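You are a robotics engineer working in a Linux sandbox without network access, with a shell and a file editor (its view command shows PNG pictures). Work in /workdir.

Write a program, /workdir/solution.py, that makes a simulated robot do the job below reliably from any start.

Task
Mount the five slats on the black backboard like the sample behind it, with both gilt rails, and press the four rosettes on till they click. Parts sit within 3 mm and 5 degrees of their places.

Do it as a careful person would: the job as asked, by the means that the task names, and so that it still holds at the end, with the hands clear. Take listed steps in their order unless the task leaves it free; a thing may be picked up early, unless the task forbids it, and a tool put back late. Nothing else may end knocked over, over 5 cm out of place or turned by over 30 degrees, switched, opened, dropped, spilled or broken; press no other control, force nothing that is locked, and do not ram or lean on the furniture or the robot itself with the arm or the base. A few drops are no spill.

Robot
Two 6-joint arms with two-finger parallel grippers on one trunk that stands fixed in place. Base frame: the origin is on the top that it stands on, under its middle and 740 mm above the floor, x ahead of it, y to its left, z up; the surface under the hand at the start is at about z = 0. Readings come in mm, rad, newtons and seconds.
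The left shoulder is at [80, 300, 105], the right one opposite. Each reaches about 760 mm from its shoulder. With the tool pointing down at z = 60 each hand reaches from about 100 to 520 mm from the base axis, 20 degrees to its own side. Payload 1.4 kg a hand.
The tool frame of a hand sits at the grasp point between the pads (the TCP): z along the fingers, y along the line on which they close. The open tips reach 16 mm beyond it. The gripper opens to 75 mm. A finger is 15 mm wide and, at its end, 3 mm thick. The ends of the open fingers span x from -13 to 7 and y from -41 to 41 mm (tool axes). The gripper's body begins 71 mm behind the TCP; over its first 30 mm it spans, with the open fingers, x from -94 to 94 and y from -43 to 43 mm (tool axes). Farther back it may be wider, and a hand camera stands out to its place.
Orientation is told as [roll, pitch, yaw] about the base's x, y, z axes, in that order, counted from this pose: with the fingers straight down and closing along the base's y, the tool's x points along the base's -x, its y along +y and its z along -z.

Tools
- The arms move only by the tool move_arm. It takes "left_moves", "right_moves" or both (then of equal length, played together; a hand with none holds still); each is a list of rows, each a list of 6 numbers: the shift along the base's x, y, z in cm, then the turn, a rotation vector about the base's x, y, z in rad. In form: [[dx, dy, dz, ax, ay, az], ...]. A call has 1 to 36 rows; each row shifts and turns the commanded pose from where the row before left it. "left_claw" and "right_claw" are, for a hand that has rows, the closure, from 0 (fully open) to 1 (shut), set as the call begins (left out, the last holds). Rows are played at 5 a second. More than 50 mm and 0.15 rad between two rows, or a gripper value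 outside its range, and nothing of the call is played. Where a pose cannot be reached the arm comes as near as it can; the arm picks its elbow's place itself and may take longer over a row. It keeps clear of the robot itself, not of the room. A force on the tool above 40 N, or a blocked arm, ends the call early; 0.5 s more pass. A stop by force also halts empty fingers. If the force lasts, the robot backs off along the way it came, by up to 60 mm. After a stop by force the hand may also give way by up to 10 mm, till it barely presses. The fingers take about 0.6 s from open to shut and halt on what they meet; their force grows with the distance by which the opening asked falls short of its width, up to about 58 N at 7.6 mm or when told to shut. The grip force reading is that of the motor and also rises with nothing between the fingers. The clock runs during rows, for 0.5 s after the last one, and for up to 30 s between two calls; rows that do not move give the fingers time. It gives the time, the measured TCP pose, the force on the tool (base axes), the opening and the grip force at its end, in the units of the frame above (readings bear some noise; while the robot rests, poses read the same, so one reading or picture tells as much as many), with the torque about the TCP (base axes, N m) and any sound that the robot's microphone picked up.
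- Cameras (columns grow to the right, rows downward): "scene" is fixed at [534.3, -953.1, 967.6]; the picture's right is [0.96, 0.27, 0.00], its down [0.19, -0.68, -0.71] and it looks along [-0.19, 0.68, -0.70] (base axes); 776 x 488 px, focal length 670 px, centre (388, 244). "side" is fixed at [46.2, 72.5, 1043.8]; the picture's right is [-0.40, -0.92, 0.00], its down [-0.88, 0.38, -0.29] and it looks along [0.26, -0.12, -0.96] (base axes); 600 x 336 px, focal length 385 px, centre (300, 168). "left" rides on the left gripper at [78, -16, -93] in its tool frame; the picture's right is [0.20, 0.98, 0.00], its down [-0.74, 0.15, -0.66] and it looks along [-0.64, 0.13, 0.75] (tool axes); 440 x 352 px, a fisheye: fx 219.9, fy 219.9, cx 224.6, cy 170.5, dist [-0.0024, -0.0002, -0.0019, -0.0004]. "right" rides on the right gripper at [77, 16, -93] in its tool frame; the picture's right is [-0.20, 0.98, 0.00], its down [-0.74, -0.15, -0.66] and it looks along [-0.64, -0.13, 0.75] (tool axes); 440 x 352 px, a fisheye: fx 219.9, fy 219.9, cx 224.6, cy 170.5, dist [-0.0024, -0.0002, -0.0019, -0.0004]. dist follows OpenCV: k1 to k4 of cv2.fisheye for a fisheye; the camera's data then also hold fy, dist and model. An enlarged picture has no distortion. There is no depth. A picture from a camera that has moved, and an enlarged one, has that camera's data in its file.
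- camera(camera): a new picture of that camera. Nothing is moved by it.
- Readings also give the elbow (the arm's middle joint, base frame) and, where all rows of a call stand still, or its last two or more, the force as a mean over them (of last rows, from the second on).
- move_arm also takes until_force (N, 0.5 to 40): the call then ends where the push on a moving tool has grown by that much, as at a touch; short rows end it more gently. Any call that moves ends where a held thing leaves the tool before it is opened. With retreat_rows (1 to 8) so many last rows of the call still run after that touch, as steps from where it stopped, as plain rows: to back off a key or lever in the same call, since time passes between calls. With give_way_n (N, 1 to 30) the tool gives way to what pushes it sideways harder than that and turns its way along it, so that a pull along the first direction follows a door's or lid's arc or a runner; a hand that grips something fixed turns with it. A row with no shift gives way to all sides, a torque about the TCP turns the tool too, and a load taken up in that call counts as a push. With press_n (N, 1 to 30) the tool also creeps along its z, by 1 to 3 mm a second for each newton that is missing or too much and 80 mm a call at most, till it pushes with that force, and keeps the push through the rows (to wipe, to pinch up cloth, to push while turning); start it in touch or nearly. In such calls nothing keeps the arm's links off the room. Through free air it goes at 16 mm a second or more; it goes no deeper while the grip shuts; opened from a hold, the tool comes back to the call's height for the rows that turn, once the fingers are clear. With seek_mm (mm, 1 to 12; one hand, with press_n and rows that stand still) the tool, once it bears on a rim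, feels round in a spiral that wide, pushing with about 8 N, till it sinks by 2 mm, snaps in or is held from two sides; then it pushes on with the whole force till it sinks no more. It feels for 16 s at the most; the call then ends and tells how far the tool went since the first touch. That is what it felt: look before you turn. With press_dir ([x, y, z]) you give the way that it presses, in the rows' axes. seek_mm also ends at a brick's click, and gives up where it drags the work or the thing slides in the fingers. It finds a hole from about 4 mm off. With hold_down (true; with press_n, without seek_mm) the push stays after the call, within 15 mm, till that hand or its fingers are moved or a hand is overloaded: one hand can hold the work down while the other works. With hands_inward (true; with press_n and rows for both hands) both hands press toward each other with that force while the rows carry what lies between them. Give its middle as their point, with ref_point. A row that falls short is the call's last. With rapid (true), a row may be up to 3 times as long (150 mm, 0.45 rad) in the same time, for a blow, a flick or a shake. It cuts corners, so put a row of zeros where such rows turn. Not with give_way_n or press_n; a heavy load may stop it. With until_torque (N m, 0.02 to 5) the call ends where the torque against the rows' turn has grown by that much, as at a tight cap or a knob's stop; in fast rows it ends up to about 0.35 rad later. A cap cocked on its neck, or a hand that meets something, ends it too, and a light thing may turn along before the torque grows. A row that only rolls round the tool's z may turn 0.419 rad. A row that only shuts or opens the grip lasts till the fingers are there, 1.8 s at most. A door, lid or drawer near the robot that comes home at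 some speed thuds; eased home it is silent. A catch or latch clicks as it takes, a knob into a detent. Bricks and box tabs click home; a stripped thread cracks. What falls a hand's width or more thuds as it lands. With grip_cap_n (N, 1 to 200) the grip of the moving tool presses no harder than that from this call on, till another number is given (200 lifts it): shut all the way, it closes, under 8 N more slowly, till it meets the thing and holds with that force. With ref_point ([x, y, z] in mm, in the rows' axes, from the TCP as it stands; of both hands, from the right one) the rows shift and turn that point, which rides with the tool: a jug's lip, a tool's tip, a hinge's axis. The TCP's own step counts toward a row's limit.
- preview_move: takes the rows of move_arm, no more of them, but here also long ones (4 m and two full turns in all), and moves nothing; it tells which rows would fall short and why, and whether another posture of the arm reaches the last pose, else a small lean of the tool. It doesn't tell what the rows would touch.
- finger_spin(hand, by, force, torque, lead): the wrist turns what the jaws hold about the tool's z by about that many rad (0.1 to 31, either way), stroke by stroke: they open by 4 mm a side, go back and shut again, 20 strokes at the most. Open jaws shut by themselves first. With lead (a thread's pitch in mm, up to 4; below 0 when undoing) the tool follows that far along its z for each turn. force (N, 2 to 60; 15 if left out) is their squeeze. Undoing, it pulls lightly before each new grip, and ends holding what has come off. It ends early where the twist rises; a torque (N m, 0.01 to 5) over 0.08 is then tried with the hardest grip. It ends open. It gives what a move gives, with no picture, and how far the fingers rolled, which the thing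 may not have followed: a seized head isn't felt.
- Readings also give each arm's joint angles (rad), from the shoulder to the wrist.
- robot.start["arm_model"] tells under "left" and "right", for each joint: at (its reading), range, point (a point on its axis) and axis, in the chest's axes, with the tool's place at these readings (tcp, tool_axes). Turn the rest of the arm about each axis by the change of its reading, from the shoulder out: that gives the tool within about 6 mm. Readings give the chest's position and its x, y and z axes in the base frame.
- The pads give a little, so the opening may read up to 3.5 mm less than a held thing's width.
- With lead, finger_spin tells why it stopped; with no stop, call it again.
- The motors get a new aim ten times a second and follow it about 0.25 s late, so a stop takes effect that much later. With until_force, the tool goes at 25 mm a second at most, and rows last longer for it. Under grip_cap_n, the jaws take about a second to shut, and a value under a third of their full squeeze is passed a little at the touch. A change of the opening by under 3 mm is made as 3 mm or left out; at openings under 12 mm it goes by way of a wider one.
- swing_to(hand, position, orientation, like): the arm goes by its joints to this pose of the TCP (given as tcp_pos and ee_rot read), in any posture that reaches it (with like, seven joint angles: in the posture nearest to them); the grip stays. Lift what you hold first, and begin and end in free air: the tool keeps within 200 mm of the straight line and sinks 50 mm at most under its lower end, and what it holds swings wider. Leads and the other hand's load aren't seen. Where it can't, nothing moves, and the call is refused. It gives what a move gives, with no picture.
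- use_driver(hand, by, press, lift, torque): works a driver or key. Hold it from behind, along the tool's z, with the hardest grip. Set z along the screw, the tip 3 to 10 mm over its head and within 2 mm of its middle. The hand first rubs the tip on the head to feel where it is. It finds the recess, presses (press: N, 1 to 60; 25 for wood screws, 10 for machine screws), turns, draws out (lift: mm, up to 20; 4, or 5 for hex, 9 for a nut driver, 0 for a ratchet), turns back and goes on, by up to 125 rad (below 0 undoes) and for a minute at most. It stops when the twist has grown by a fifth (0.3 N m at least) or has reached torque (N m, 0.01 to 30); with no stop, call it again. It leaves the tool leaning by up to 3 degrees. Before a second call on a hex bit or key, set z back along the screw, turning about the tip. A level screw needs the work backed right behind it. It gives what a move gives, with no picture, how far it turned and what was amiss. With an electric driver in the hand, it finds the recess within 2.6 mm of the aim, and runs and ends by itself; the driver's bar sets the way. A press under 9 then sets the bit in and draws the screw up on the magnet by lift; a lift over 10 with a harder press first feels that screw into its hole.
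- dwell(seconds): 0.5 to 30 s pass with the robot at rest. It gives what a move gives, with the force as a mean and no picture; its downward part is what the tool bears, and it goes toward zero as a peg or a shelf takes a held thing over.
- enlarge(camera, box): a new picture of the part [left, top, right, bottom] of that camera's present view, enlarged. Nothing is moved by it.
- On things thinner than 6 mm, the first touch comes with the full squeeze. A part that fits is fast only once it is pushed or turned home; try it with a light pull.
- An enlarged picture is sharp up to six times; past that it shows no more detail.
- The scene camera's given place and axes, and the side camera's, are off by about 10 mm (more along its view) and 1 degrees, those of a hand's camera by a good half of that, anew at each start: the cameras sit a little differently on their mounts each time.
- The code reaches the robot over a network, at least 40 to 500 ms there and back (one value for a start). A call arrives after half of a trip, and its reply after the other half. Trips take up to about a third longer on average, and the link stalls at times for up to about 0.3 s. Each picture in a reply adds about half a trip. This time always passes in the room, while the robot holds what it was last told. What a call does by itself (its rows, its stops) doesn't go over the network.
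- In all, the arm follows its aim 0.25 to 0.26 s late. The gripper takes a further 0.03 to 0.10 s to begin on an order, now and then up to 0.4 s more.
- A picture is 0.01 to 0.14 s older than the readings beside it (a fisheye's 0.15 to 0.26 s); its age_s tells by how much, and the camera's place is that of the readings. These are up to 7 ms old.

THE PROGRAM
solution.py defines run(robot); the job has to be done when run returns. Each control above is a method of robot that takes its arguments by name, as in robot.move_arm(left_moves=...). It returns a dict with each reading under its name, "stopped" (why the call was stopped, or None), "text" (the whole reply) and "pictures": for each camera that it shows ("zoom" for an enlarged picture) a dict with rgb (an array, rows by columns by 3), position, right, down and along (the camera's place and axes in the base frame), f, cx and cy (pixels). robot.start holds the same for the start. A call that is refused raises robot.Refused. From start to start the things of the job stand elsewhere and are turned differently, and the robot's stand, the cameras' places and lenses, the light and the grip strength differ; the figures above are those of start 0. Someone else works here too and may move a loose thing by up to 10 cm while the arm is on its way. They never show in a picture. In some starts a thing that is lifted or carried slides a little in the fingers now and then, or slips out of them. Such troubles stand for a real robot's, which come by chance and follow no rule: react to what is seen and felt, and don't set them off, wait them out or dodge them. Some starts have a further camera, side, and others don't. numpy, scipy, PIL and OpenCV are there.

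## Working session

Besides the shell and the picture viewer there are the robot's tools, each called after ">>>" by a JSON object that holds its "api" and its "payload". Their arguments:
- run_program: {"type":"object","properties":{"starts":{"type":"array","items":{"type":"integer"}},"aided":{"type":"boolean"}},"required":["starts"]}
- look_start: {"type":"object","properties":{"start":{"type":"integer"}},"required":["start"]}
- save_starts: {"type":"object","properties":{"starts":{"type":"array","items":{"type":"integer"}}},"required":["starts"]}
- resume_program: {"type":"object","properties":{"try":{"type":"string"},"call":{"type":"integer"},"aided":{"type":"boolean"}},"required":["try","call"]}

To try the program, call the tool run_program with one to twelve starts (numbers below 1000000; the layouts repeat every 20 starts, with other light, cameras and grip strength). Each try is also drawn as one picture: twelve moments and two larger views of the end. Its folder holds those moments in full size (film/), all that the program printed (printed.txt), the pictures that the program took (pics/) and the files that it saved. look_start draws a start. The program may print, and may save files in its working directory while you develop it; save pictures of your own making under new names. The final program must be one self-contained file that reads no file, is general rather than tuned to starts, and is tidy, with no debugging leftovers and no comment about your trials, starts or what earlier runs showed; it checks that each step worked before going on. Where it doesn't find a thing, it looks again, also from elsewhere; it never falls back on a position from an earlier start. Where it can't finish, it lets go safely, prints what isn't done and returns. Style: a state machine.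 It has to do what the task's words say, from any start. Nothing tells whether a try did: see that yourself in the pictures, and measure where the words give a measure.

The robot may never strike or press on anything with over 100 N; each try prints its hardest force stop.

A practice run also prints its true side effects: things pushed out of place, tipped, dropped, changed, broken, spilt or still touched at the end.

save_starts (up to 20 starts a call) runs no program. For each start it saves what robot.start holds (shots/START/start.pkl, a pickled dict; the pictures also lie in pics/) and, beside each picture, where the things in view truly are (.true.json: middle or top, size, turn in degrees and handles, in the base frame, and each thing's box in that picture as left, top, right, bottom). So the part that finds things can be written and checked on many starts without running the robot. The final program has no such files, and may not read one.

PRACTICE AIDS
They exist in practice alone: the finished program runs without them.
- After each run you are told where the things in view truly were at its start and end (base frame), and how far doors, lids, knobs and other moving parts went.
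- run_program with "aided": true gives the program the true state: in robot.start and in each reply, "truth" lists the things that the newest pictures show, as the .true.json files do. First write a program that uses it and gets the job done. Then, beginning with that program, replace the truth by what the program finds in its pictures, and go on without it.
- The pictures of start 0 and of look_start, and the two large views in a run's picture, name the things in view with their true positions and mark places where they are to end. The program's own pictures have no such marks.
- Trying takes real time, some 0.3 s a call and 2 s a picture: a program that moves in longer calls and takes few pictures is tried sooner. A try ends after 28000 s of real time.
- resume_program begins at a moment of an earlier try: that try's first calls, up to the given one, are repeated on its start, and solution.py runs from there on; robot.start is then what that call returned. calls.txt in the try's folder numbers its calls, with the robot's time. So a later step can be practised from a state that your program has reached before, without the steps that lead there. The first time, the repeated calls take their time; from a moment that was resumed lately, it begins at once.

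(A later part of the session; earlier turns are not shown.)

View /workdir/tmp/a.png

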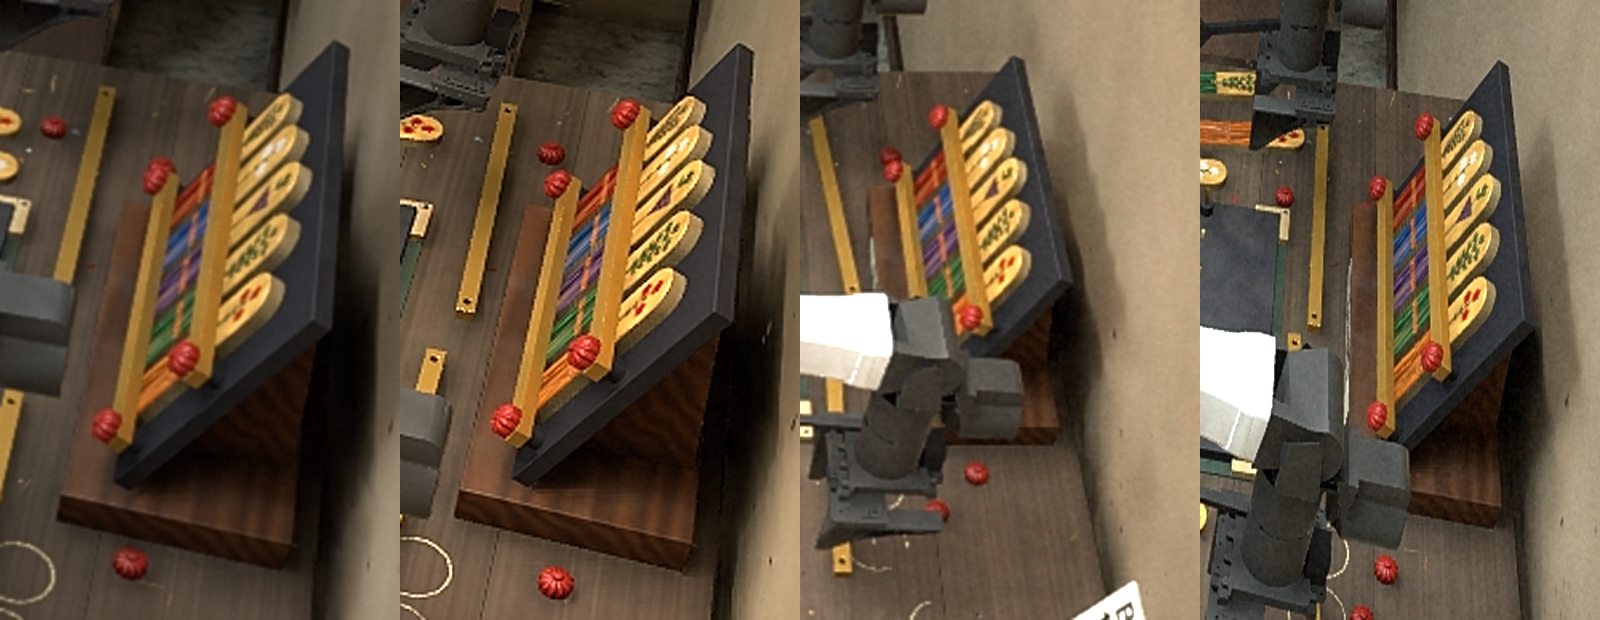

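```bash
cd /workdir; ls; ls src dev tmp runs; wc -l src/* dev/*; cat src/a_geometry.py src/b_picture.py
```

```text
dev
pics
runs
shots
solution.py
src
start0
tmp
dev:
exp_base.py
kin.py
shape.py
vis0.py

runs:
002_start10
003_start10
004_start10
005_start4

src:
a_geometry.py
b_picture.py
c_models.py

tmp:
a.png
b.png
cal1.pkl
cal1.py
cal2.pkl
cal2.py
e1.py
e2.py
e3.py
f1.py
f2.py
f3.py
f4.py
f5.py
g1.py
lay.py
lm.py
m.py
m_scene_0.png
m_scene_1.png
m_scene_2.png
m_scene_3.png
m_scene_4.png
m_side_0.png
m_side_1.png
m_side_2.png
m_side_3.png
m_side_4.png
mont.py
ov.py
reach.py
s1.py
samp.py
step.py
t1.pkl
t1.py
t2.py
  101 src/a_geometry.py
  173 src/b_picture.py
  130 src/c_models.py
   32 dev/exp_base.py
   32 dev/kin.py
   28 dev/shape.py
   43 dev/vis0.py
  539 total
import itertools
from dataclasses import dataclass, field

import cv2
import numpy as np
from scipy.spatial import ConvexHull
from scipy.spatial.transform import Rotation

# ----------------------------------------------------------------------------
# Rigid poses: 4 x 4 matrices, millimetres
# ----------------------------------------------------------------------------

UP = np.array([0.0, 0.0, 1.0])
TOOL_DOWN = np.diag([-1.0, 1.0, -1.0])
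inv = np.linalg.inv
norm = np.linalg.norm


def unit(v):
    return v / (norm(v, axis=-1, keepdims=True) + 1e-12)


def rotation(vector):
    return cv2.Rodrigues(np.array(vector, float))[0]


def rotation_vector(matrix):
    return Rotation.from_matrix(matrix[:3, :3]).as_rotvec()


def pose(place, axes=None):
    result = np.eye(4)
    result[:3, 3] = place
    if axes is not None:
        result[:3, :3] = axes
    return result


def flat_pose(x, y, z, yaw=0.0):
    return pose([x, y, z], rotation([0.0, 0.0, yaw]))


def apply(frame, points):
    return np.asarray(points, float) @ frame[:3, :3].T + frame[:3, 3]


def nudged(frame, twist):
    """The frame shifted and turned about its own origin, in its own axes."""
    return frame @ pose(twist[:3], rotation(twist[3:]))


def twist_between(start, end):
    """The twist with which nudged(start, twist) is end."""
    step = inv(start) @ end
    return np.r_[step[:3, 3], rotation_vector(step)]


def shifted(frame, shift):
    return pose(shift) @ frame


def yaw_of(frame):
    return np.arctan2(frame[1, 0], frame[0, 0])


def tilt_of(frame):
    return np.arccos(np.clip(frame[2, 2], -1.0, 1.0))


def wrapped(angle):
    return (angle + np.pi) % (2 * np.pi) - np.pi


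def tool_axes(yaw, lean=0.0, roll=0.0):
    """Fingers down, leaning forward by lean and sideways by roll, facing along yaw."""
    return Rotation.from_euler("xyz", [roll, -lean, yaw]).as_matrix() @ TOOL_DOWN


def box_corners(xs, ys, zs):
    return np.array(list(itertools.product(xs, ys, zs)), float)


class Solid:
    """A convex body."""

    def __init__(self, corners):
        self.corners = np.asarray(corners, float)
        self.planes = np.unique(ConvexHull(self.corners).equations.round(5), axis=0)

    def distance(self, points):
        """How far outside the points lie, at the least; negative inside."""
        return (points @ self.planes[:, :3].T + self.planes[:, 3]).max(axis=1)

    def hides(self, eye, points, margin):
        """Which of the points the body, grown by margin, hides from the eye."""
        start = self.planes[:, :3] @ eye + self.planes[:, 3] - margin
        slope = (points - eye) @ self.planes[:, :3].T
        crossing = -start / np.where(np.abs(slope) < 1e-9, 1e-9, slope)
        enters = np.where(slope < 0, crossing, 0.0).max(axis=1)
        leaves = np.where(slope >= 0, crossing, 1.0).min(axis=1)
        return enters < leaves


# ----------------------------------------------------------------------------
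# Pictures, and fitting outlines to their edges
# ----------------------------------------------------------------------------

class Picture:
    """One picture with its lens. Points are given in the camera's own axes."""

    def __init__(self, data):
        self.rgb = np.asarray(data["rgb"], np.float32)
        self.focal = np.array([data["f"], data.get("fy", data["f"])], float)
        self.centre = np.array([data["cx"], data["cy"]], float) - 0.5
        self.fisheye = data.get("dist")
        axes = np.array([data["right"], data["down"], data["along"]], float).T
        self.told_pose = pose(data["position"], Rotation.from_matrix(axes).as_matrix())
        self.size = np.array(self.rgb.shape[1::-1])
        self.smooth = cv2.GaussianBlur(self.rgb, (0, 0), 0.6 if self.fisheye is not None else 0.9)
        lit = (self.rgb.max(axis=2) > 3).astype(np.uint8)
        self.lit = cv2.erode(cv2.dilate(lit, np.ones((7, 7))), np.ones((15, 15))) > 0

    def project(self, points):
        if self.fisheye is None:
            return self.centre + self.focal * points[..., :2] / np.maximum(points[..., 2:], 1e-3)
        radius = norm(points[..., :2], axis=-1, keepdims=True) + 1e-9
        angle = np.arctan2(radius, points[..., 2:])
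        bent = angle * (1 + sum(k * angle ** (2 * n + 2) for n, k in enumerate(self.fisheye)))
        bent = np.where(angle < 1.4, bent, 10.0)
        return self.centre + self.focal * bent * points[..., :2] / radius

    def rays(self, pixels):
        plane = (np.asarray(pixels, float) - self.centre) / self.focal
        if self.fisheye is None:
            return unit(np.c_[plane, np.ones(len(plane))])
        bent = angle = norm(plane, axis=1) + 1e-9
        for _ in range(4):
            angle = bent / (1 + sum(k * angle ** (2 * n + 2) for n, k in enumerate(self.fisheye)))
        return np.c_[plane * (np.sin(angle) / bent)[:, None], np.cos(angle)]

    def shows(self, pixels, border=3):
        inside = ((pixels >= border) & (pixels <= self.size - 1 - border)).all(axis=-1)
        spot = np.clip(pixels, 0, self.size - 1).astype(int)
        return inside & self.lit[spot[..., 1], spot[..., 0]]

    def colours(self, pixels):
        """Colours at a two-dimensional array of pixel places."""
        return cv2.remap(self.smooth, pixels.astype(np.float32), None, cv2.INTER_LINEAR,
                         borderMode=cv2.BORDER_REPLICATE)


@dataclass
class Outline:
    """Points on a body's edges. Seen from the eye, the edge runs counterclockwise round
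    the side on which the colour mix (channel) is the higher."""

    points: np.ndarray
    tangents: np.ndarray
    channels: np.ndarray
    weights: np.ndarray

    @staticmethod
    def of(points, tangents, channel, weight=1.0):
        count = len(points)
        return Outline(np.asarray(points, float), np.broadcast_to(tangents, (count, 3)),
                       np.broadcast_to(channel, (count, 3)), np.full(count, weight))

    @staticmethod
    def joined(outlines):
        return Outline(*(np.concatenate(column) for column in zip(*(vars(o).values() for o in outlines))))

    def only(self, chosen):
        return Outline(*(column[chosen] for column in vars(self).values()))

    def moved(self, frame):
        return Outline(apply(frame, self.points), self.tangents @ frame[:3, :3].T, self.channels, self.weights)


def line_outline(start, end, count, channel, weight=1.0):
    start, end = np.array(start, float), np.array(end, float)
    share = (np.arange(count)[:, None] + 0.5) / count
    return Outline.of(start + share * (end - start), unit(end - start), channel, weight)


def arc_outline(centre, radius, first, last, count, channel, weight=1.0):
    angle = first + (np.arange(count) + 0.5) / count * (last - first)
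    spoke = np.c_[np.cos(angle), np.sin(angle), np.zeros(count)]
    return Outline.of(centre + radius * spoke, np.sign(last - first) * np.cross(UP, spoke), channel, weight)


def turned_outline(foot, profile, eye, count, channel, weight=1.0):
    """Silhouette of an upright turned shape; profile lists (radius, height)."""
    radius, height = np.array(profile, float).T
    sight = unit(foot + UP * height.mean() - eye)
    across = unit(np.cross(sight, UP) + 1e-9)
    angle = (np.arange(count)[:, None] + 0.5) / count * 2 * np.pi
    normal = np.cos(angle) * across + np.sin(angle) * np.cross(sight, across)
    ring = (np.outer(norm(normal[:, :2], axis=1), radius) + np.outer(normal[:, 2], height)).argmax(axis=1)
    points = foot + unit(normal * [1, 1, 0]) * radius[ring, None] + np.outer(height[ring], UP)
    widest = height[radius == radius.max()]
    for side, level in itertools.product((1, -1), np.arange(widest.min() + 2, widest.max(), 3.0)):
        points = np.vstack([points, foot + side * radius.max() * across + level * UP])
        normal = np.vstack([normal, side * across])
    return Outline.of(points, np.cross(normal, sight), channel, weight)


@dataclass
class Fit:
    """A body's pose in a camera's axes, and how well the picture bears it out."""

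    pose: np.ndarray
    support: float
    count: int
    covariance: np.ndarray = field(repr=False)


def find_edges(picture, outline, reach):
    """Looks for the outline's edges within reach (pixels) across it.
    Gives its normals, the edge pixels, which were found and which were in view."""
    pixels = picture.project(outline.points)
    along = unit(picture.project(outline.points + 0.05 * outline.tangents) - pixels)
    normals = np.c_[-along[:, 1], along[:, 0]]
    steps = np.arange(-round(2 * reach) - 4, round(2 * reach) + 5) * 0.5
    track = pixels[:, None] + steps[None, :, None] * normals[:, None]
    colours = sum(picture.colours(track + s * along[:, None]) for s in (-0.7, 0.7)) / 2
    level = np.einsum("nsc,nc->ns", colours, outline.channels)
    fall, steps = level[:, :-4] - level[:, 4:], steps[2:-2]
    peak = np.zeros(fall.shape, bool)
    peak[:, 1:-1] = (fall[:, 1:-1] >= fall[:, :-2]) & (fall[:, 1:-1] > fall[:, 2:])
    best = (fall * peak * np.exp(-0.5 * (steps / reach) ** 2)).argmax(axis=1)
    rows = np.arange(len(best))
    strength = fall[rows, best] * peak[rows, best]
    mass = np.clip(fall - 0.65 * strength[:, None], 0, None) * (np.abs(steps - steps[best, None]) < 1.6)
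    offset = (mass * steps).sum(axis=1) / (mass.sum(axis=1) + 1e-9)
    in_view = picture.shows(pixels) & (outline.points[:, 2] > 5)
    return normals, pixels + offset[:, None] * normals, in_view & (strength > 3.0), in_view


def fit_outline(pictures, outline_for, guess, spread, slack=(5.0, 3.0, 1.5, 0.8), anchor=None):
    """Fits a body's pose in the axes of the camera that took the pictures.

    outline_for(pose) gives the body's visible outline in its own frame. spread is the
    doubt in the anchor (the guess, unless given) along and about the body's axes.
    slack lists, round by round, how many millimetres the edges are looked for."""
    current, anchor = guess, guess if anchor is None else anchor
    prior = np.diag(np.asarray(spread, float) ** -2)
    information, support, count = prior, 0.0, 0
    for millimetres in slack:
        outline = outline_for(current)
        if len(outline.points) < 6:
            return Fit(current, 0.0, 0, inv(prior))
        placed, matches, shown = outline.moved(current), [], 0
        for picture in pictures:
            scale = picture.focal[0] / np.median(norm(placed.points, axis=1))
            reach = float(np.clip(millimetres * scale, 2.0, 30.0))
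            normals, edges, found, in_view = find_edges(picture, placed, reach)
            matches.append((picture, outline.only(found), normals[found], edges[found], reach))
            shown += in_view.sum()
        for tightness in (0.6, 0.35, 0.2):
            information, pull, count = prior.copy(), prior @ twist_between(current, anchor), 0
            for picture, part, normals, edges, reach in matches:
                points = apply(current, part.points)
                pixels = picture.project(points)
                slope = np.stack([((picture.project(points + 0.01 * axis) - pixels) * normals).sum(axis=1) * 100
                                  for axis in current[:3, :3].T], axis=1)
                jacobian = np.c_[slope, np.cross(part.points, slope)]
                miss = ((edges - pixels) * normals).sum(axis=1)
                weight = part.weights / (1 + (miss / max(0.6, tightness * reach)) ** 2) ** 2 / max(1.0, reach / 4) ** 2
                information += jacobian.T @ (weight[:, None] * jacobian)
                pull += jacobian.T @ (weight * miss)
                count += int((np.abs(miss) < max(1.0, 0.4 * reach)).sum())
            current = nudged(current, np.linalg.solve(information, pull))
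        support = count / max(shown, 1)
    return Fit(current, support, count, inv(information))
```

```bash
cd /workdir; cat src/c_models.py; cat dev/kin.py dev/exp_base.py; cat tmp/t2.py
```

```text
# ----------------------------------------------------------------------------
# Shapes of the parts, the board and the hand
# ----------------------------------------------------------------------------

WARM = np.array([1.0, 0.0, -0.9])
BRIGHT = np.array([0.4, 0.4, 0.2])

THICKNESS = 12.0


class Slat:
    """Frame: on the painted face, midway between the holes, x toward the gilt head."""

    kind = "slat"
    width = 40.0
    height = THICKNESS
    holes = np.array([[-47.5, 0.0, 0.0], [47.5, 0.0, 0.0]])
    hole_radius = 3.7
    foot = -75.5
    hem = 52.0
    lengths = {"red": 186.0, "blue": 197.0, "purple": 206.0, "green": 197.0, "orange": 186.0}
    channels = {"red": (1.0, -1.3, 0.0), "blue": (-1.0, 0.0, 1.0), "purple": (1.0, -2.0, 1.0),
                "green": (-1.0, 1.5, -0.5), "orange": (1.0, -1.3, 0.0)}

    def __init__(self, colour):
        self.colour = colour
        self.name = f"{colour} slat"
        self.head = self.foot + self.lengths[colour]
        half, robe = self.width / 2, np.array(self.channels[colour])
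        neck = self.head - half
        self.edges = Outline.joined([
            line_outline([self.foot + 2, -half, 0], [self.hem - 2, -half, 0], 26, robe, 0.5),
            line_outline([self.hem - 2, half, 0], [self.foot + 2, half, 0], 26, robe, 0.5),
            line_outline([self.foot, half - 2, 0], [self.foot, 2 - half, 0], 10, robe, 0.7),
            line_outline([self.hem, 6, 0], [self.hem, half - 2, 0], 5, [0, -1, 0]),
            line_outline([self.hem, 2 - half, 0], [self.hem, -6, 0], 5, [0, -1, 0]),
            line_outline([self.hem + 3, -half, 0], [neck, -half, 0], 5, WARM, 0.3),
            line_outline([neck, half, 0], [self.hem + 3, half, 0], 5, WARM, 0.3),
            arc_outline([neck, 0, 0], half, -np.pi / 2, np.pi / 2, 14, WARM, 0.5),
            arc_outline(self.holes[0], self.hole_radius, 2 * np.pi, 0, 14, robe),
            arc_outline(self.holes[1], self.hole_radius, 1.8 * np.pi, 0.2 * np.pi, 12, robe)])
        crown = arc_outline([neck, 0, 0], half, -1.9, 1.9, 6, WARM).points
        face = np.vstack([crown, box_corners([self.foot, neck], [-half, half], [0])])
        self.solid = Solid(np.vstack([face, face - self.height * UP]))

    def outline(self, eye):
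        return self.edges


class Rail:
    """Frame: on the top face, midway between the holes, x along the rail."""

    kind = "rail"
    name = "gilt rail"
    width = 16.0
    length = 320.0
    height = THICKNESS
    holes = np.array([[-148.0, 0.0, 0.0], [148.0, 0.0, 0.0]])
    hole_radius = 3.7
    solid = Solid(box_corners([-length / 2, length / 2], [-width / 2, width / 2], [-height, 0]))

    def outline(self, eye):
        corners = np.array([[-1, -1, 0], [1, -1, 0], [1, 1, 0], [-1, 1, 0]]) * [self.length / 2, self.width / 2, 0]
        outlines = [arc_outline(hole, self.hole_radius, 2 * np.pi, 0, 14, WARM) for hole in self.holes]
        for start, end in zip(corners, np.roll(corners, -1, axis=0)):
            count = 40 if norm(end - start) > self.width else 5
            side_shows = np.cross(end - start, UP) @ (eye - start) > 0
            outlines.append(line_outline(start, end, count, WARM, 0.15 if side_shows else 0.5))
            if side_shows:
                outlines.append(line_outline(start - self.height * UP, end - self.height * UP, count, WARM, 0.15))
        return Outline.joined(outlines)


class Rosette:
    """Frame: at the middle of its crown, z up."""

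    kind = "rosette"
    name = "rosette"
    width = 23.0
    height = 17.0
    holes = np.zeros((1, 3))
    profile = [(10.0, -17.0), (11.5, -14.0), (11.5, -8.0), (10.0, -5.0), (4.0, -1.0), (2.0, 0.0)]
    solid = Solid([[r * np.cos(a), r * np.sin(a), z] for r, z in profile for a in np.arange(8) * np.pi / 4])

    def outline(self, eye):
        return turned_outline(np.zeros(3), self.profile, eye, 72, (1.0, -1.3, 0.0), 0.3)


class Backboard:
    """Frame: at the middle of its face, x toward the sample."""

    top = 20.0
    half_size = np.array([115.0, 165.0])
    rows = (-85.0, 10.0)
    columns = (108.0, 54.0, 0.0, -54.0, -108.0)
    post_columns = (148.0, -148.0)
    pin_height = 9.0
    post_height = 33.0
    pins = box_corners(rows, columns, [0.0])
    posts = box_corners(rows, post_columns, [0.0])

    @classmethod
    def pin_outline(cls, foot, eye):
        return turned_outline(foot, [(2.9, 0.0), (2.9, 6.5), (1.8, cls.pin_height)], eye, 14, WARM)

    @classmethod
    def post_outline(cls, foot, eye):
        return turned_outline(foot, [(2.9, THICKNESS), (2.9, 30.5), (1.8, cls.post_height)], eye, 10, WARM, 0.6)


class Gripper:
    """Shapes in the tool frame. A finger's sections are (z, far x, near x, thickness)."""

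    tip = 16.0
    sections = [(16.0, -3.0, 7.0, 2.0), (14.0, -7.0, 7.0, 2.4), (-10.0, -30.0, 7.0, 6.6),
                (-47.0, -66.0, 7.0, 22.5), (-60.0, -90.0, 8.0, 23.0)]
    body = Solid(box_corners([-94, 10], [-43, 43], [-101, -60]))

    @classmethod
    def outline(cls, opening):
        outlines = []
        for side in (1, -1):
            outer = [[near, side * (opening / 2 + thick), z] for z, _, near, thick in cls.sections[:4]]
            inner = [[far, side * opening / 2, z] for z, far, _, _ in cls.sections[:4]]
            for edge, turn in ((outer, -side), (inner, side)):
                for start, end in ((edge[1], edge[2]), (edge[2], edge[3])):
                    outlines.append(line_outline(*(start, end)[::turn], 12, -BRIGHT))
        return Outline.joined(outlines)
import numpy as np
from scipy.spatial.transform import Rotation as Rot
DOWN=np.diag([-1.,1.,-1.])
def rv(v): return Rot.from_rotvec(v).as_matrix()
def rpy(r): return Rot.from_euler('xyz',r).as_matrix()@DOWN
def T(R,p):
    M=np.eye(4);M[:3,:3]=R;M[:3,3]=p;return M
class Kin:
    def __init__(s,start,hand):
        m=start['arm_model'][hand];J=[0,1,3,4,5,6]
        c=np.array(start['chest position']);A=np.array(start['chest axes']).T
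        s.at=np.array(m['at'])[J];s.rng=np.array(m['range'])[J]
        s.pt=np.array(m['point'])[J]@A.T+c;s.ax=np.array(m['axis'])[J]@A.T
        s.ax/=np.linalg.norm(s.ax,axis=1)[:,None]
        s.T0=T(Rot.from_matrix(A@np.array(m['tool_axes']).T).as_matrix(),A@np.array(m['tcp'])+c)
    def fk(s,q,full=False):
        M=np.eye(4);P=[];X=[]
        for i in range(6):
            P.append(M[:3,:3]@s.pt[i]+M[:3,3]);X.append(M[:3,:3]@s.ax[i])
            R=rv(s.ax[i]*(q[i]-s.at[i]));M=M@T(R,s.pt[i]-R@s.pt[i])
        M=M@s.T0
        return (M,np.array(P),np.array(X)) if full else M
    def ik(s,G,q=None,it=60):
        q=s.at.copy() if q is None else np.array(q,float)
        for _ in range(it):
            M,P,X=s.fk(q,True)
            e=np.r_[G[:3,3]-M[:3,3],200*Rot.from_matrix(G[:3,:3]@M[:3,:3].T).as_rotvec()]
            if np.linalg.norm(e)<.05:break
            J=np.vstack([np.cross(X,M[:3,3]-P).T,200*X.T])
            d=np.linalg.solve(J.T@J+25*np.eye(6),J.T@e)
            q=np.clip(q+d*min(1,.3/np.abs(d).max()),s.rng[:,0],s.rng[:,1])
        return q,np.linalg.norm(e)
import pickle,cv2,os
class Log:
    def __init__(s,robot):
        s.r=robot;s.start=robot.start;s.items=[('start',{},robot.start)];s.last=robot.start
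    def __getattr__(s,n):
        def f(**k):
            r=getattr(s.r,n)(**k);s.items.append((n,k,r))
            if 'left_tcp_pos' in r: s.last=r
            return r
        return f
    def save(s): pickle.dump(s.items,open('log.pkl','wb'))
def pose(r,h): return T(rpy(r[h+'_ee_rot']),r[h+'_tcp_pos'])
def step(R,h,d,w=(0,0,0),n=None,still=0,**k):
    d=np.array(d,float);w=np.array(w,float)
    n=n or int(max(1,np.ceil(np.linalg.norm(d)/30),np.ceil(np.linalg.norm(w)/.1)))
    return R.move_arm(**{h+'_moves':[list(np.r_[d/10,w]/n)]*n+[[0.]*6]*still},**k)
def goto(R,h,p,ang,**k):
    M=pose(R.last,h);G=rpy(np.radians(ang))
    return step(R,h,np.array(p)-M[:3,3],Rot.from_matrix(G@M[:3,:3].T).as_rotvec(),**k)
def show(r,h,tag=''):
    print(tag,r['time_s'],r[h+'_tcp_pos'],r[h+'_ee_rot'],r[h+'_joint angles'],'F',r[h+'_ft_force'],'w',r[h+'_width'],r[h+'_grip_force'],r['stopped'])
def campose(p): return T(np.array([p['right'],p['down'],p['along']]).T,p['position'])
def fish(p,P):
    C=campose(p);q=(np.atleast_2d(P)-C[:3,3])@C[:3,:3]
    if 'dist' not in p: return np.c_[p['f']*q[:,0]/q[:,2]+p['cx'],p['f']*q[:,1]/q[:,2]+p['cy']]
    r=np.hypot(q[:,0],q[:,1]);t=np.arctan2(r,q[:,2]);k=p['dist']
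    d=t*(1+k[0]*t**2+k[1]*t**4+k[2]*t**6+k[3]*t**8)/r
    return np.c_[p['f']*d*q[:,0]+p['cx'],p['fy']*d*q[:,1]+p['cy']]
def zoomat(R,h,pic,P,half=40):
    u,v=fish(pic,np.array(P,float))[0];H,W=pic['rgb'].shape[:2]
    u=np.clip(u,half,W-half);v=np.clip(v,half,H-half)
    r=R.enlarge(camera=h,box=[int(u-half),int(v-half),int(u+half),int(v+half)]);print(len(R.items)-1,P,r['text'][:30]);return r
import sys,pickle;sys.path.insert(0,'dev')
from kin import Kin,rpy
from scipy.optimize import least_squares
exec(open('src/a_geometry.py').read())
np.set_printoptions(precision=2,suppress=True,linewidth=200)
out=pickle.load(open('tmp/t1.pkl','rb'))
sets=[(out['005'][0],[d for d in out['005'][1] if d['h']==h and not d['tag']],h) for h in ('left','right')]+[(out['003'][0],out['003'][1]+out['004'][1],'left')]
for st,D,h in sets:
    k=Kin(st,h);X0=inv(k.fk(D[0]['q']))@D[0]['c0']
    print(h,'told cam vs fk',np.std([twist_between(k.fk(d['q'])@X0,d['c0'])*[1,1,1,57,57,57] for d in D],axis=0),X0[:3,3])
    def tau(q):
        M,P,X=k.fk(q,True);pts=[(P[1]+P[2])/2,(P[2]+P[3])/2,P[4],P[5]*.6+M[:3,3]*.4];ms=[1.4,1.0,.8,.9];first=[1,2,3,5]
        return np.array([sum(m*np.cross(p-P[j],[0,0,-9.8e-3])@X[j] for p,m,f in zip(pts,ms,first) if f>=j) for j in range(6)])
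    for d in D: d['tau']=tau(d['q'])
    for name,sg in (('offs',[.04]*6+[4]*3+[.008]*3+[1e-6]*6+[1e-6]*6+[1e-6]*6),('+comp',[.04]*6+[4]*3+[.008]*3+[.01]*6+[1e-6]*6+[1e-6]*6),('+base',[.04]*6+[4]*3+[.008]*3+[.01]*6+[2,2,2,.005,.005,.005]+[1e-6]*6),('+gain',[.04]*6+[4]*3+[.008]*3+[.01]*6+[1e-6]*6+[.02]*6)):
        sg=np.array(sg)
        def E(x): return np.array([twist_between(nudged(np.eye(4),x[18:24])@k.fk(d['q']+x[:6]+x[12:18]*d['tau']+x[24:]*(d['q']-k.at))@nudged(X0,x[6:12]),d['C']) for d in D])
        r=least_squares(lambda u:np.r_[(E(u*sg)/[.5,.5,.5,.003,.003,.003]).ravel(),u],np.zeros(30));x=r.x*sg
        print(name,E(x).std(0)*[1,1,1,57,57,57],'off',np.degrees(x[:6]),'eye',X0[:3,:3]@x[6:9],np.degrees(x[9:12]),'comp',x[12:18]*1e3,x[18:24] if name=='+base' else x[24:]*100 if name=='+gain' else '')
```

```bash
cd /workdir; cat tmp/f4.py; echo ------; cat tmp/cal1.py; echo -----; cat dev/vis0.py; echo ----; cat tmp/t1.py; echo; cat tmp/lm.py tmp/m.py; cat dev/shape.py
```

```text
exec(open('dev/shape.py').read())
def fing(g,w):
    t0,t1,t2,t3,zk,xf0,zf1,xf1,xf2,yi,yi2,xn=g
    outer=[(7,t0,16),(7,t1,3),(7,t2,zk),(xn,t3,-45)];inner=[(7,yi,16),(xf0,yi,16),(xf1,yi,zf1),(xf2,yi2,-30)]
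    O=[]
    for s in (1,-1):
        m=lambda v:[v[0],s*(w/2+v[1]),v[2]]
        pts=[m(v) for v in inner[::-1]+outer][::-s]
        for a,b,n in zip(pts[:-1],pts[1:],[20,3,3,1,5,6,14][::-s]): O.append(line_outline(a,b,n,-BRIGHT))
    return Outline.joined(O)
g=[2,4,6.6,21.5,-10,-3,13,-8,-50,0,0,7]
L=load('005');groups=[]
def coarse(p,G,w):
    o=fing(g,w);q=apply(G,o.points);px=p.project(q);al=unit(p.project(q+.05*o.tangents@G[:3,:3].T)-px);N=np.c_[-al[:,1],al[:,0]]
    a=np.arange(-15,15.1,1.5);S=box_corners(a,a,a);U=p.project(apply(G,o.points[None]+S[:,None]))
    sc=np.tanh((p.colours(U+1.5*N)-p.colours(U-1.5*N))@BRIGHT/8).mean(1);return G@pose(S[sc.argmax()])
for h,ids in (('left',(73,76,79)),('right',(156,159,162))):
    r=L[ids[0]-2][2];p=Picture(L[ids[0]-1][2]['pictures'][h]);G=inv(p.told_pose)@pose(r[h+'_tcp_pos'],rpy(r[h+'_ee_rot']))
    groups.append(dict(pose=coarse(p,G,75),anchor=G,spread=[6,6,6,.008,.008,.008],views=[(Picture(list(L[j][2]['pictures'].values())[0]),(lambda g,P,w=L[i-2][2][h+'_width']:fing(g,w))) for i in ids for j in (i-1,i)]))
for h in ('left','right'):
    for s in range(20):
        d=pickle.load(open(f'shots/{s}/start.pkl','rb'));p=Picture(d['pictures'][h]);G=inv(p.told_pose)@pose(d[h+'_tcp_pos'],rpy(d[h+'_ee_rot']))
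        groups.append(dict(pose=coarse(p,G,75),anchor=G,spread=[6,6,6,.008,.008,.008],views=[(p,lambda g,P:fing(g,75))]))
g=calibrate(groups,g,[1,1,1,3,3,2,2,2,4,.3,1,2],(2,2,1.5,1,1,.7,.7,.5,.5))
A=np.array([twist_between(G['anchor'],G['pose'])*[1,1,1,57,57,57] for G in groups]);print(A[:2],A[2:22].mean(0),A[22:].mean(0),A[2:].std(0),np.abs(A).max(0))
ims=[draw(G['views'][j][0],G['views'][j][1](g,0).moved(G['pose']),2,(40,60,440,280),1.5) for G in groups[:2] for j in (1,3)]
cv2.imwrite('tmp/a.png',np.vstack([np.hstack(ims[:2]),np.hstack(ims[2:])])[...,::-1])
------
import sys;sys.path.insert(0,'dev')
from vis0 import *
import vis0
def geom(g):
    pitch,xa,xb,py,rp,rt,hp,hc,Rp,Rt,Hc,xa2,xb2=g
    F=[([329+x,88+pitch*k,16],[(rp,0),(rp,hp-hc),(rt,hp)]) for x in (xa,xb) for k in (2,1,0,-1,-2)]
    F+=[([329+x,88+s*py,28],[(Rp,0),(Rp,25-Hc),(Rt,25)]) for x in (xa2,xb2) for s in(1,-1)]
    return [(np.array(b),p) for b,p in F]
g=np.array([54,10,-84,148,3,1.8,10,3,3,2,2.5,10,-84.])
def coarse(p,C):
    B=blobs(p);F=geom(g);P=np.array([b+[0,0,pr[-1][1]/2] for b,pr in F]);uv=proj(p,C,P)
    best=max(((np.exp(-np.linalg.norm(uv[:,None]+(b-u)-B[None],axis=2).min(1)**2/50).sum(),tuple(b-u)) for u in uv for b in B if np.linalg.norm(b-u)<25))
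    uv=uv+best[1];x=np.zeros(6)
    for gate in (10,6,4):
        D=np.linalg.norm(uv[:,None]-B[None],axis=2);ok=D.min(1)<gate;m=B[D.argmin(1)]
        x=least_squares(lambda x:np.r_[(proj(p,pert(C,x),P[ok])-m[ok]).ravel(),x[:3]/10,x[3:]/.1],x,loss='soft_l1').x
        uv=proj(p,pert(C,x),P)
    return pert(C,x)
def meas(p,C,g,rad):
    im=p['rgb'].astype('f4');ch=cv2.GaussianBlur(im[...,0]-.85*im[...,2],(0,0),.5);out=[]
    for j,(b,pr) in enumerate(geom(g)):
        if ((b-C[:3,3])@C[:3,2])<20: continue
        i0,i1,f,N=sil(p,C,b,pr);uv=proj(p,C,silpts(b,pr,i0,i1,f));o,m=edge(ch,uv,N,rad);ok=m>5
        if ok.sum()>=18: out.append((j,i0[ok],i1[ok],f[ok],N[ok],(uv+o[:,None]*N)[ok]))
    return out
def resid(p,C,F,M): return np.concatenate([((proj(p,C,silpts(*F[j],i0,i1,f))-m)*N).sum(1) for j,i0,i1,f,N,m in M]+[[]])
if __name__=='__main__':
    groups=[]
    for run,lim in (('003',25),('004',16)):
        for n,k,r in load(run)[1:lim]:
            if n=='camera': groups.append([r['pictures']['left']])
            if n=='enlarge': groups[-1].append(r['pictures']['zoom'])
    C0=[campose(G[0]) for G in groups];Cs=[coarse(G[0],C) for G,C in zip(groups,C0)]
    for it in range(6):
        M=[[meas(p,C,g,(2.5 if 'dist' in p else p['f']/220*(2 if it<2 else 1))) for p in G] for G,C in zip(groups,Cs)]
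        def res(x):
            F=geom(g+np.r_[x[:3],0,x[4:13]]*(it>1))
            return np.concatenate([resid(p,pert(C,x[13+6*i:19+6*i]),F,m)*(.5 if 'dist' in p else 1) for i,(G,C) in enumerate(zip(groups,Cs)) for p,m in zip(G,M[i])]+[x[:13]/2,[100*x[1]]])
        r=least_squares(res,np.zeros(13+6*len(Cs)),loss='cauchy',f_scale=.4,x_scale='jac',max_nfev=12);x=r.x
        g=g+np.r_[x[:3],0,x[4:13]]*(it>1);Cs=[pert(C,x[13+6*i:19+6*i]) for i,C in enumerate(Cs)]
        print(g,np.median(np.abs(r.fun)))
    for G,C,c0,m in zip(groups,Cs,C0,M):
        print(c0[:3,3],C[:3,3]-c0[:3,3],np.degrees(Rot.from_matrix(C[:3,:3]@c0[:3,:3].T).as_rotvec()),[(len(mm),round(float(np.median(np.abs(resid(p,C,geom(g),mm)))),2)) for p,mm in zip(G,m) if mm])
    pickle.dump((groups,Cs,g),open('tmp/cal1.pkl','wb'))
-----
import numpy as np,cv2,pickle,glob
from scipy.optimize import least_squares
from scipy.spatial.transform import Rotation as Rot
from scipy.ndimage import map_coordinates
from kin import *
np.set_printoptions(precision=2,suppress=True,linewidth=200)
def load(run): return pickle.load(open(glob.glob(f'/workdir/runs/{run}*/log.pkl')[0],'rb'))
def campose(p): return T(Rot.from_matrix(np.array([p['right'],p['down'],p['along']]).T).as_matrix(),p['position'])
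def proj(p,C,P):
    q=(np.atleast_2d(P)-C[:3,3])@C[:3,:3]
    if 'dist' not in p: return np.c_[p['f']*q[:,0]/q[:,2]+p['cx'],p['f']*q[:,1]/q[:,2]+p['cy']]-OFF
    r=np.hypot(q[:,0],q[:,1]);t=np.arctan2(r,q[:,2]);k=p['dist']
    d=t*(1+k[0]*t**2+k[1]*t**4+k[2]*t**6+k[3]*t**8)/r
    return np.c_[p['f']*d*q[:,0]+p['cx'],p['fy']*d*q[:,1]+p['cy']]-OFF
OFF=0.5
def pert(C,x): return T(rv(x[3:6])@C[:3,:3],C[:3,3]+x[:3])
def sil(p,C,base,prof,n=24):
    """indices of silhouette samples: (ring, angle)"""
    a=np.linspace(0,2*np.pi,48,endpoint=False)
    zs=[];
    for (r0,z0),(r1,z1) in zip(prof[:-1],prof[1:]): pass
    P=np.concatenate([np.c_[r*np.cos(a),r*np.sin(a),np.full(len(a),z)] for r,z in prof])+base
    uv=proj(p,C,P);h=cv2.convexHull(uv.astype('f4'),returnPoints=False).ravel()
    q=uv[h];seg=np.roll(q,-1,0)-q;L=np.linalg.norm(seg,axis=1);cum=np.r_[0,np.cumsum(L)]
    s=(np.arange(n)+.5)/n*cum[-1];i=np.searchsorted(cum,s)-1;f=(s-cum[i])/L[i]
    N=np.c_[seg[i,1],-seg[i,0]]/L[i,None];c=q.mean(0);N*=np.sign(((q[i]-c)*N).sum(1))[:,None]
    return h[i],np.roll(h,-1)[i],f,N
def silpts(base,prof,i0,i1,f):
    a=np.linspace(0,2*np.pi,48,endpoint=False)
    P=np.concatenate([np.c_[r*np.cos(a),r*np.sin(a),np.full(len(a),z)] for r,z in prof])+base
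    return P[i0]*(1-f[:,None])+P[i1]*f[:,None]
def edge(ch,uv,N,rad,sign=-1):
    t=np.arange(-rad-1,rad+1.01,.25);Q=uv[:,None]+t[None,:,None]*N[:,None]
    v=map_coordinates(ch,[Q[...,1],Q[...,0]],order=1,mode='nearest')
    g=(v[:,8:]-v[:,:-8]);g=np.abs(g) if sign==0 else sign*g;t=t[4:-4]
    k=g.argmax(1);m=g.max(1);w=np.clip(g-.6*m[:,None],0,None)*(np.abs(t[None]-t[k][:,None])<2.1)
    off=(w*t).sum(1)/(w.sum(1)+1e-9)
    H,W=ch.shape;ok=(k>0)&(k<len(t)-1)&(uv[:,0]>3)&(uv[:,0]<W-4)&(uv[:,1]>3)&(uv[:,1]<H-4)
    return off,m*ok
def blobs(p):
    im=p['rgb'].astype('f4');w=cv2.GaussianBlur((im[...,0]-im[...,2])/(im[...,0]+im[...,2]+10),(0,0),.8)
    n,lab,st,c=cv2.connectedComponentsWithStats((w>.15).astype('u1'))
    return np.array([c[i] for i in range(1,n) if 8<st[i,4]<400*(p['f']/220)**2]).reshape(-1,2)
----
import sys,pickle,glob;sys.path.insert(0,'dev');sys.path.insert(0,'tmp')
import cal1
from vis0 import load,campose
from kin import Kin,rpy
for f in ('a_geometry','b_picture'): exec(open(f'src/{f}.py').read())
cal1.g[:]=[54,10,-85,148,3,1.8,9,2.5,3,1.8,2.5,10,-85]
WARM=np.array([1,0,-.9])
def board_outline(P):
    eye=inv(P)[:3,3]
    o=[turned_outline(np.array([x,54.*k,0]),[(2.9,0),(2.9,6.5),(1.8,8.9)],eye,14,WARM) for x in (10,-85) for k in range(-2,3)]
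    o+=[turned_outline(np.array([x,148.*k,0]),[(2.9,12),(2.9,30.5),(1.8,32.9)],eye,10,WARM) for x in (10,-85) for k in (1,-1)]
    return Outline.joined(o)
out={}
for run,by in (('005',-62),('003',88),('004',88)):
    L=load(run);B=pose([329,by,20]);D=[]
    for i,(n,k,r) in enumerate(L):
        if n=='move_arm': last=r;tag=k.get('tag')
        if n=='camera' and k['camera'] in('left','right'):
            h=k['camera'];p=r['pictures'][h];c0=campose(p)
            if not(150<last[h+'_tcp_pos'][0]<390 and abs(last[h+'_tcp_pos'][1]-by)<140 and last[h+'_tcp_pos'][2]<150) or (run=='003' and i>29) or (run=='004' and i>15): continue
            S=pose([0,88-by,-4]);C=inv(S)@cal1.coarse(p,S@c0)
            f=fit_outline([Picture(p)],board_outline,inv(C)@B,[10,10,10,.1,.1,.1])
            C=B@inv(f.pose);D.append(dict(h=h,q=np.array(last[h+'_joint angles'])[[0,1,3,4,5,6]],c0=c0,C=C,tag=tag,M=pose(last[h+'_tcp_pos'],rpy(last[h+'_ee_rot'])),f=f))
            if not tag: print(run,i,h,(C[:3,3]-c0[:3,3]).round(1),np.degrees(rotation_vector(C@inv(c0))).round(2),round(f.support,2),f.count)
    out[run]=(L[0][2],[{k:v for k,v in d.items() if k!='f'} for d in D])
pickle.dump(out,open('tmp/t1.pkl','wb'))
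D=out['005'][1]
for h in ('left','right'):
    for mode in ('plain','dither','uni'):
        E=[];E2=[]
        for d in D:
            if d['h']==h and d['tag'] and d['tag'][0]==mode:
                X=inv(d['c0'])@d['M'] if not E else X
                M=d['C']@X;t=d['tag'][1];E.append(np.r_[M[:3,3]-t[:3],(rotation_vector(M[:3,:3]@TOOL_DOWN)-t[3:])*100])
        print(h,mode,np.std(E,axis=0,ddof=1).round(2),np.mean(E,axis=0).round(1))

import sys,cv2,numpy as np,pickle,glob
# usage: lm.py run out cols scale idx...
L=pickle.load(open(glob.glob(f'runs/{sys.argv[1]}*/log.pkl')[0],'rb'))
out=sys.argv[2];cols=int(sys.argv[3]);sc=float(sys.argv[4]);ids=[int(i) for i in sys.argv[5:]]
g=[list(L[i][2]['pictures'].values())[0]['rgb'][...,::-1] for i in ids]
g=[cv2.resize(i,None,fx=sc,fy=sc,interpolation=cv2.INTER_AREA if sc<1 else cv2.INTER_CUBIC) for i in g]
H=max(i.shape[0] for i in g);W=max(i.shape[1] for i in g);R=(len(g)+cols-1)//cols
o=np.zeros((R*H,cols*W,3),np.uint8)
for j,i in enumerate(g):
    i=i.copy();cv2.putText(i,str(ids[j]),(3,14),0,0.5,(0,255,255),1)
    o[j//cols*H:j//cols*H+i.shape[0],j%cols*W:j%cols*W+i.shape[1]]=i
cv2.imwrite(out,o)
import sys,cv2,numpy as np
# usage: m.py out cols scale files...
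out=sys.argv[1];cols=int(sys.argv[2]);sc=float(sys.argv[3]);g=[cv2.imread(f) for f in sys.argv[4:]]
g=[cv2.resize(i,None,fx=sc,fy=sc,interpolation=cv2.INTER_AREA if sc<1 else cv2.INTER_CUBIC) for i in g]
H=max(i.shape[0] for i in g);W=max(i.shape[1] for i in g);R=(len(g)+cols-1)//cols
o=np.zeros((R*H,cols*W,3),np.uint8)
for j,i in enumerate(g):
    i=i.copy();cv2.putText(i,sys.argv[4+j].split('/')[-1][:-4],(3,14),0,0.5,(0,255,255),1)
    o[j//cols*H:j//cols*H+i.shape[0],j%cols*W:j%cols*W+i.shape[1]]=i
cv2.imwrite(out,o)
import sys,pickle,glob;sys.path.insert(0,'/workdir/dev')
from vis0 import load
from kin import rpy
for f in ('a_geometry','b_picture','c_models'): exec(open(f'/workdir/src/{f}.py').read())
np.set_printoptions(precision=2,suppress=True,linewidth=200)
def draw(p,o,sc=2,box=None,gain=1):
    im=cv2.resize(np.clip(p.rgb*gain,0,255).astype('u1'),None,fx=sc,fy=sc,interpolation=cv2.INTER_CUBIC)
    for u in p.project(o.points):
        if np.abs(u).max()<3000: cv2.circle(im,tuple(np.round(((u+.5)*sc-.5)*8).astype(int)),6,(0,255,0),-1,cv2.LINE_AA,3)
    return im if box is None else im[box[1]*sc:box[3]*sc,box[0]*sc:box[2]*sc]
def calibrate(groups,g,sg,slacks=(2,1.5,1,1,.7,.5)):
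    """groups: dict(pose, spread, views=[(picture, fn(g,pose)->Outline)])"""
    g=np.array(g,float);g0=g.copy();K=len(g);sg=np.array(sg,float)
    for G in groups: G.setdefault('anchor',G['pose'])
    for sl in slacks:
        H=np.zeros((K+6*len(groups),)*2);b=np.zeros(len(H));H[:K,:K]=np.diag(sg**-2);b[:K]=(g0-g)/sg**2;A=[]
        for i,G in enumerate(groups):
            s=slice(K+6*i,K+6*i+6);P=G['pose'];pr=np.diag(np.array(G['spread'],float)**-2);H[s,s]+=pr;b[s]+=pr@twist_between(P,G['anchor'])
            for p,fn in G['views']:
                o=fn(g,P);pl=o.moved(P);reach=np.clip(sl*p.focal[0]/np.median(norm(pl.points,axis=1)),2,30)
                N,E,ok,_=find_edges(p,pl,reach);f=lambda g,Q:((p.project(apply(Q,fn(g,P).points))-E)*N).sum(1)[ok]
                r=f(g,P);J=np.zeros((len(r),len(H)));A.append(r)
                for k in range(K): J[:,k]=(f(g+1e-3*np.eye(K)[k],P)-r)/1e-3
                for k in range(6): J[:,K+6*i+k]=(((p.project(apply(nudged(P,1e-5*np.eye(6)[k]),o.points))-E)*N).sum(1)[ok]-r)/1e-5
                w=o.weights[ok]/(1+(r/max(.6,.3*reach))**2)**2*(.15 if p.fisheye is not None else 1);H+=J.T@(w[:,None]*J);b-=J.T@(w*r)
        x=np.linalg.solve(H,b);g+=x[:K]
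        for i,G in enumerate(groups): G['pose']=nudged(G['pose'],x[K+6*i:K+6*i+6])
    print(g,'+-',np.sqrt(np.diag(inv(H))[:K]),'res',np.median(np.abs(np.concatenate(A))));return g
```

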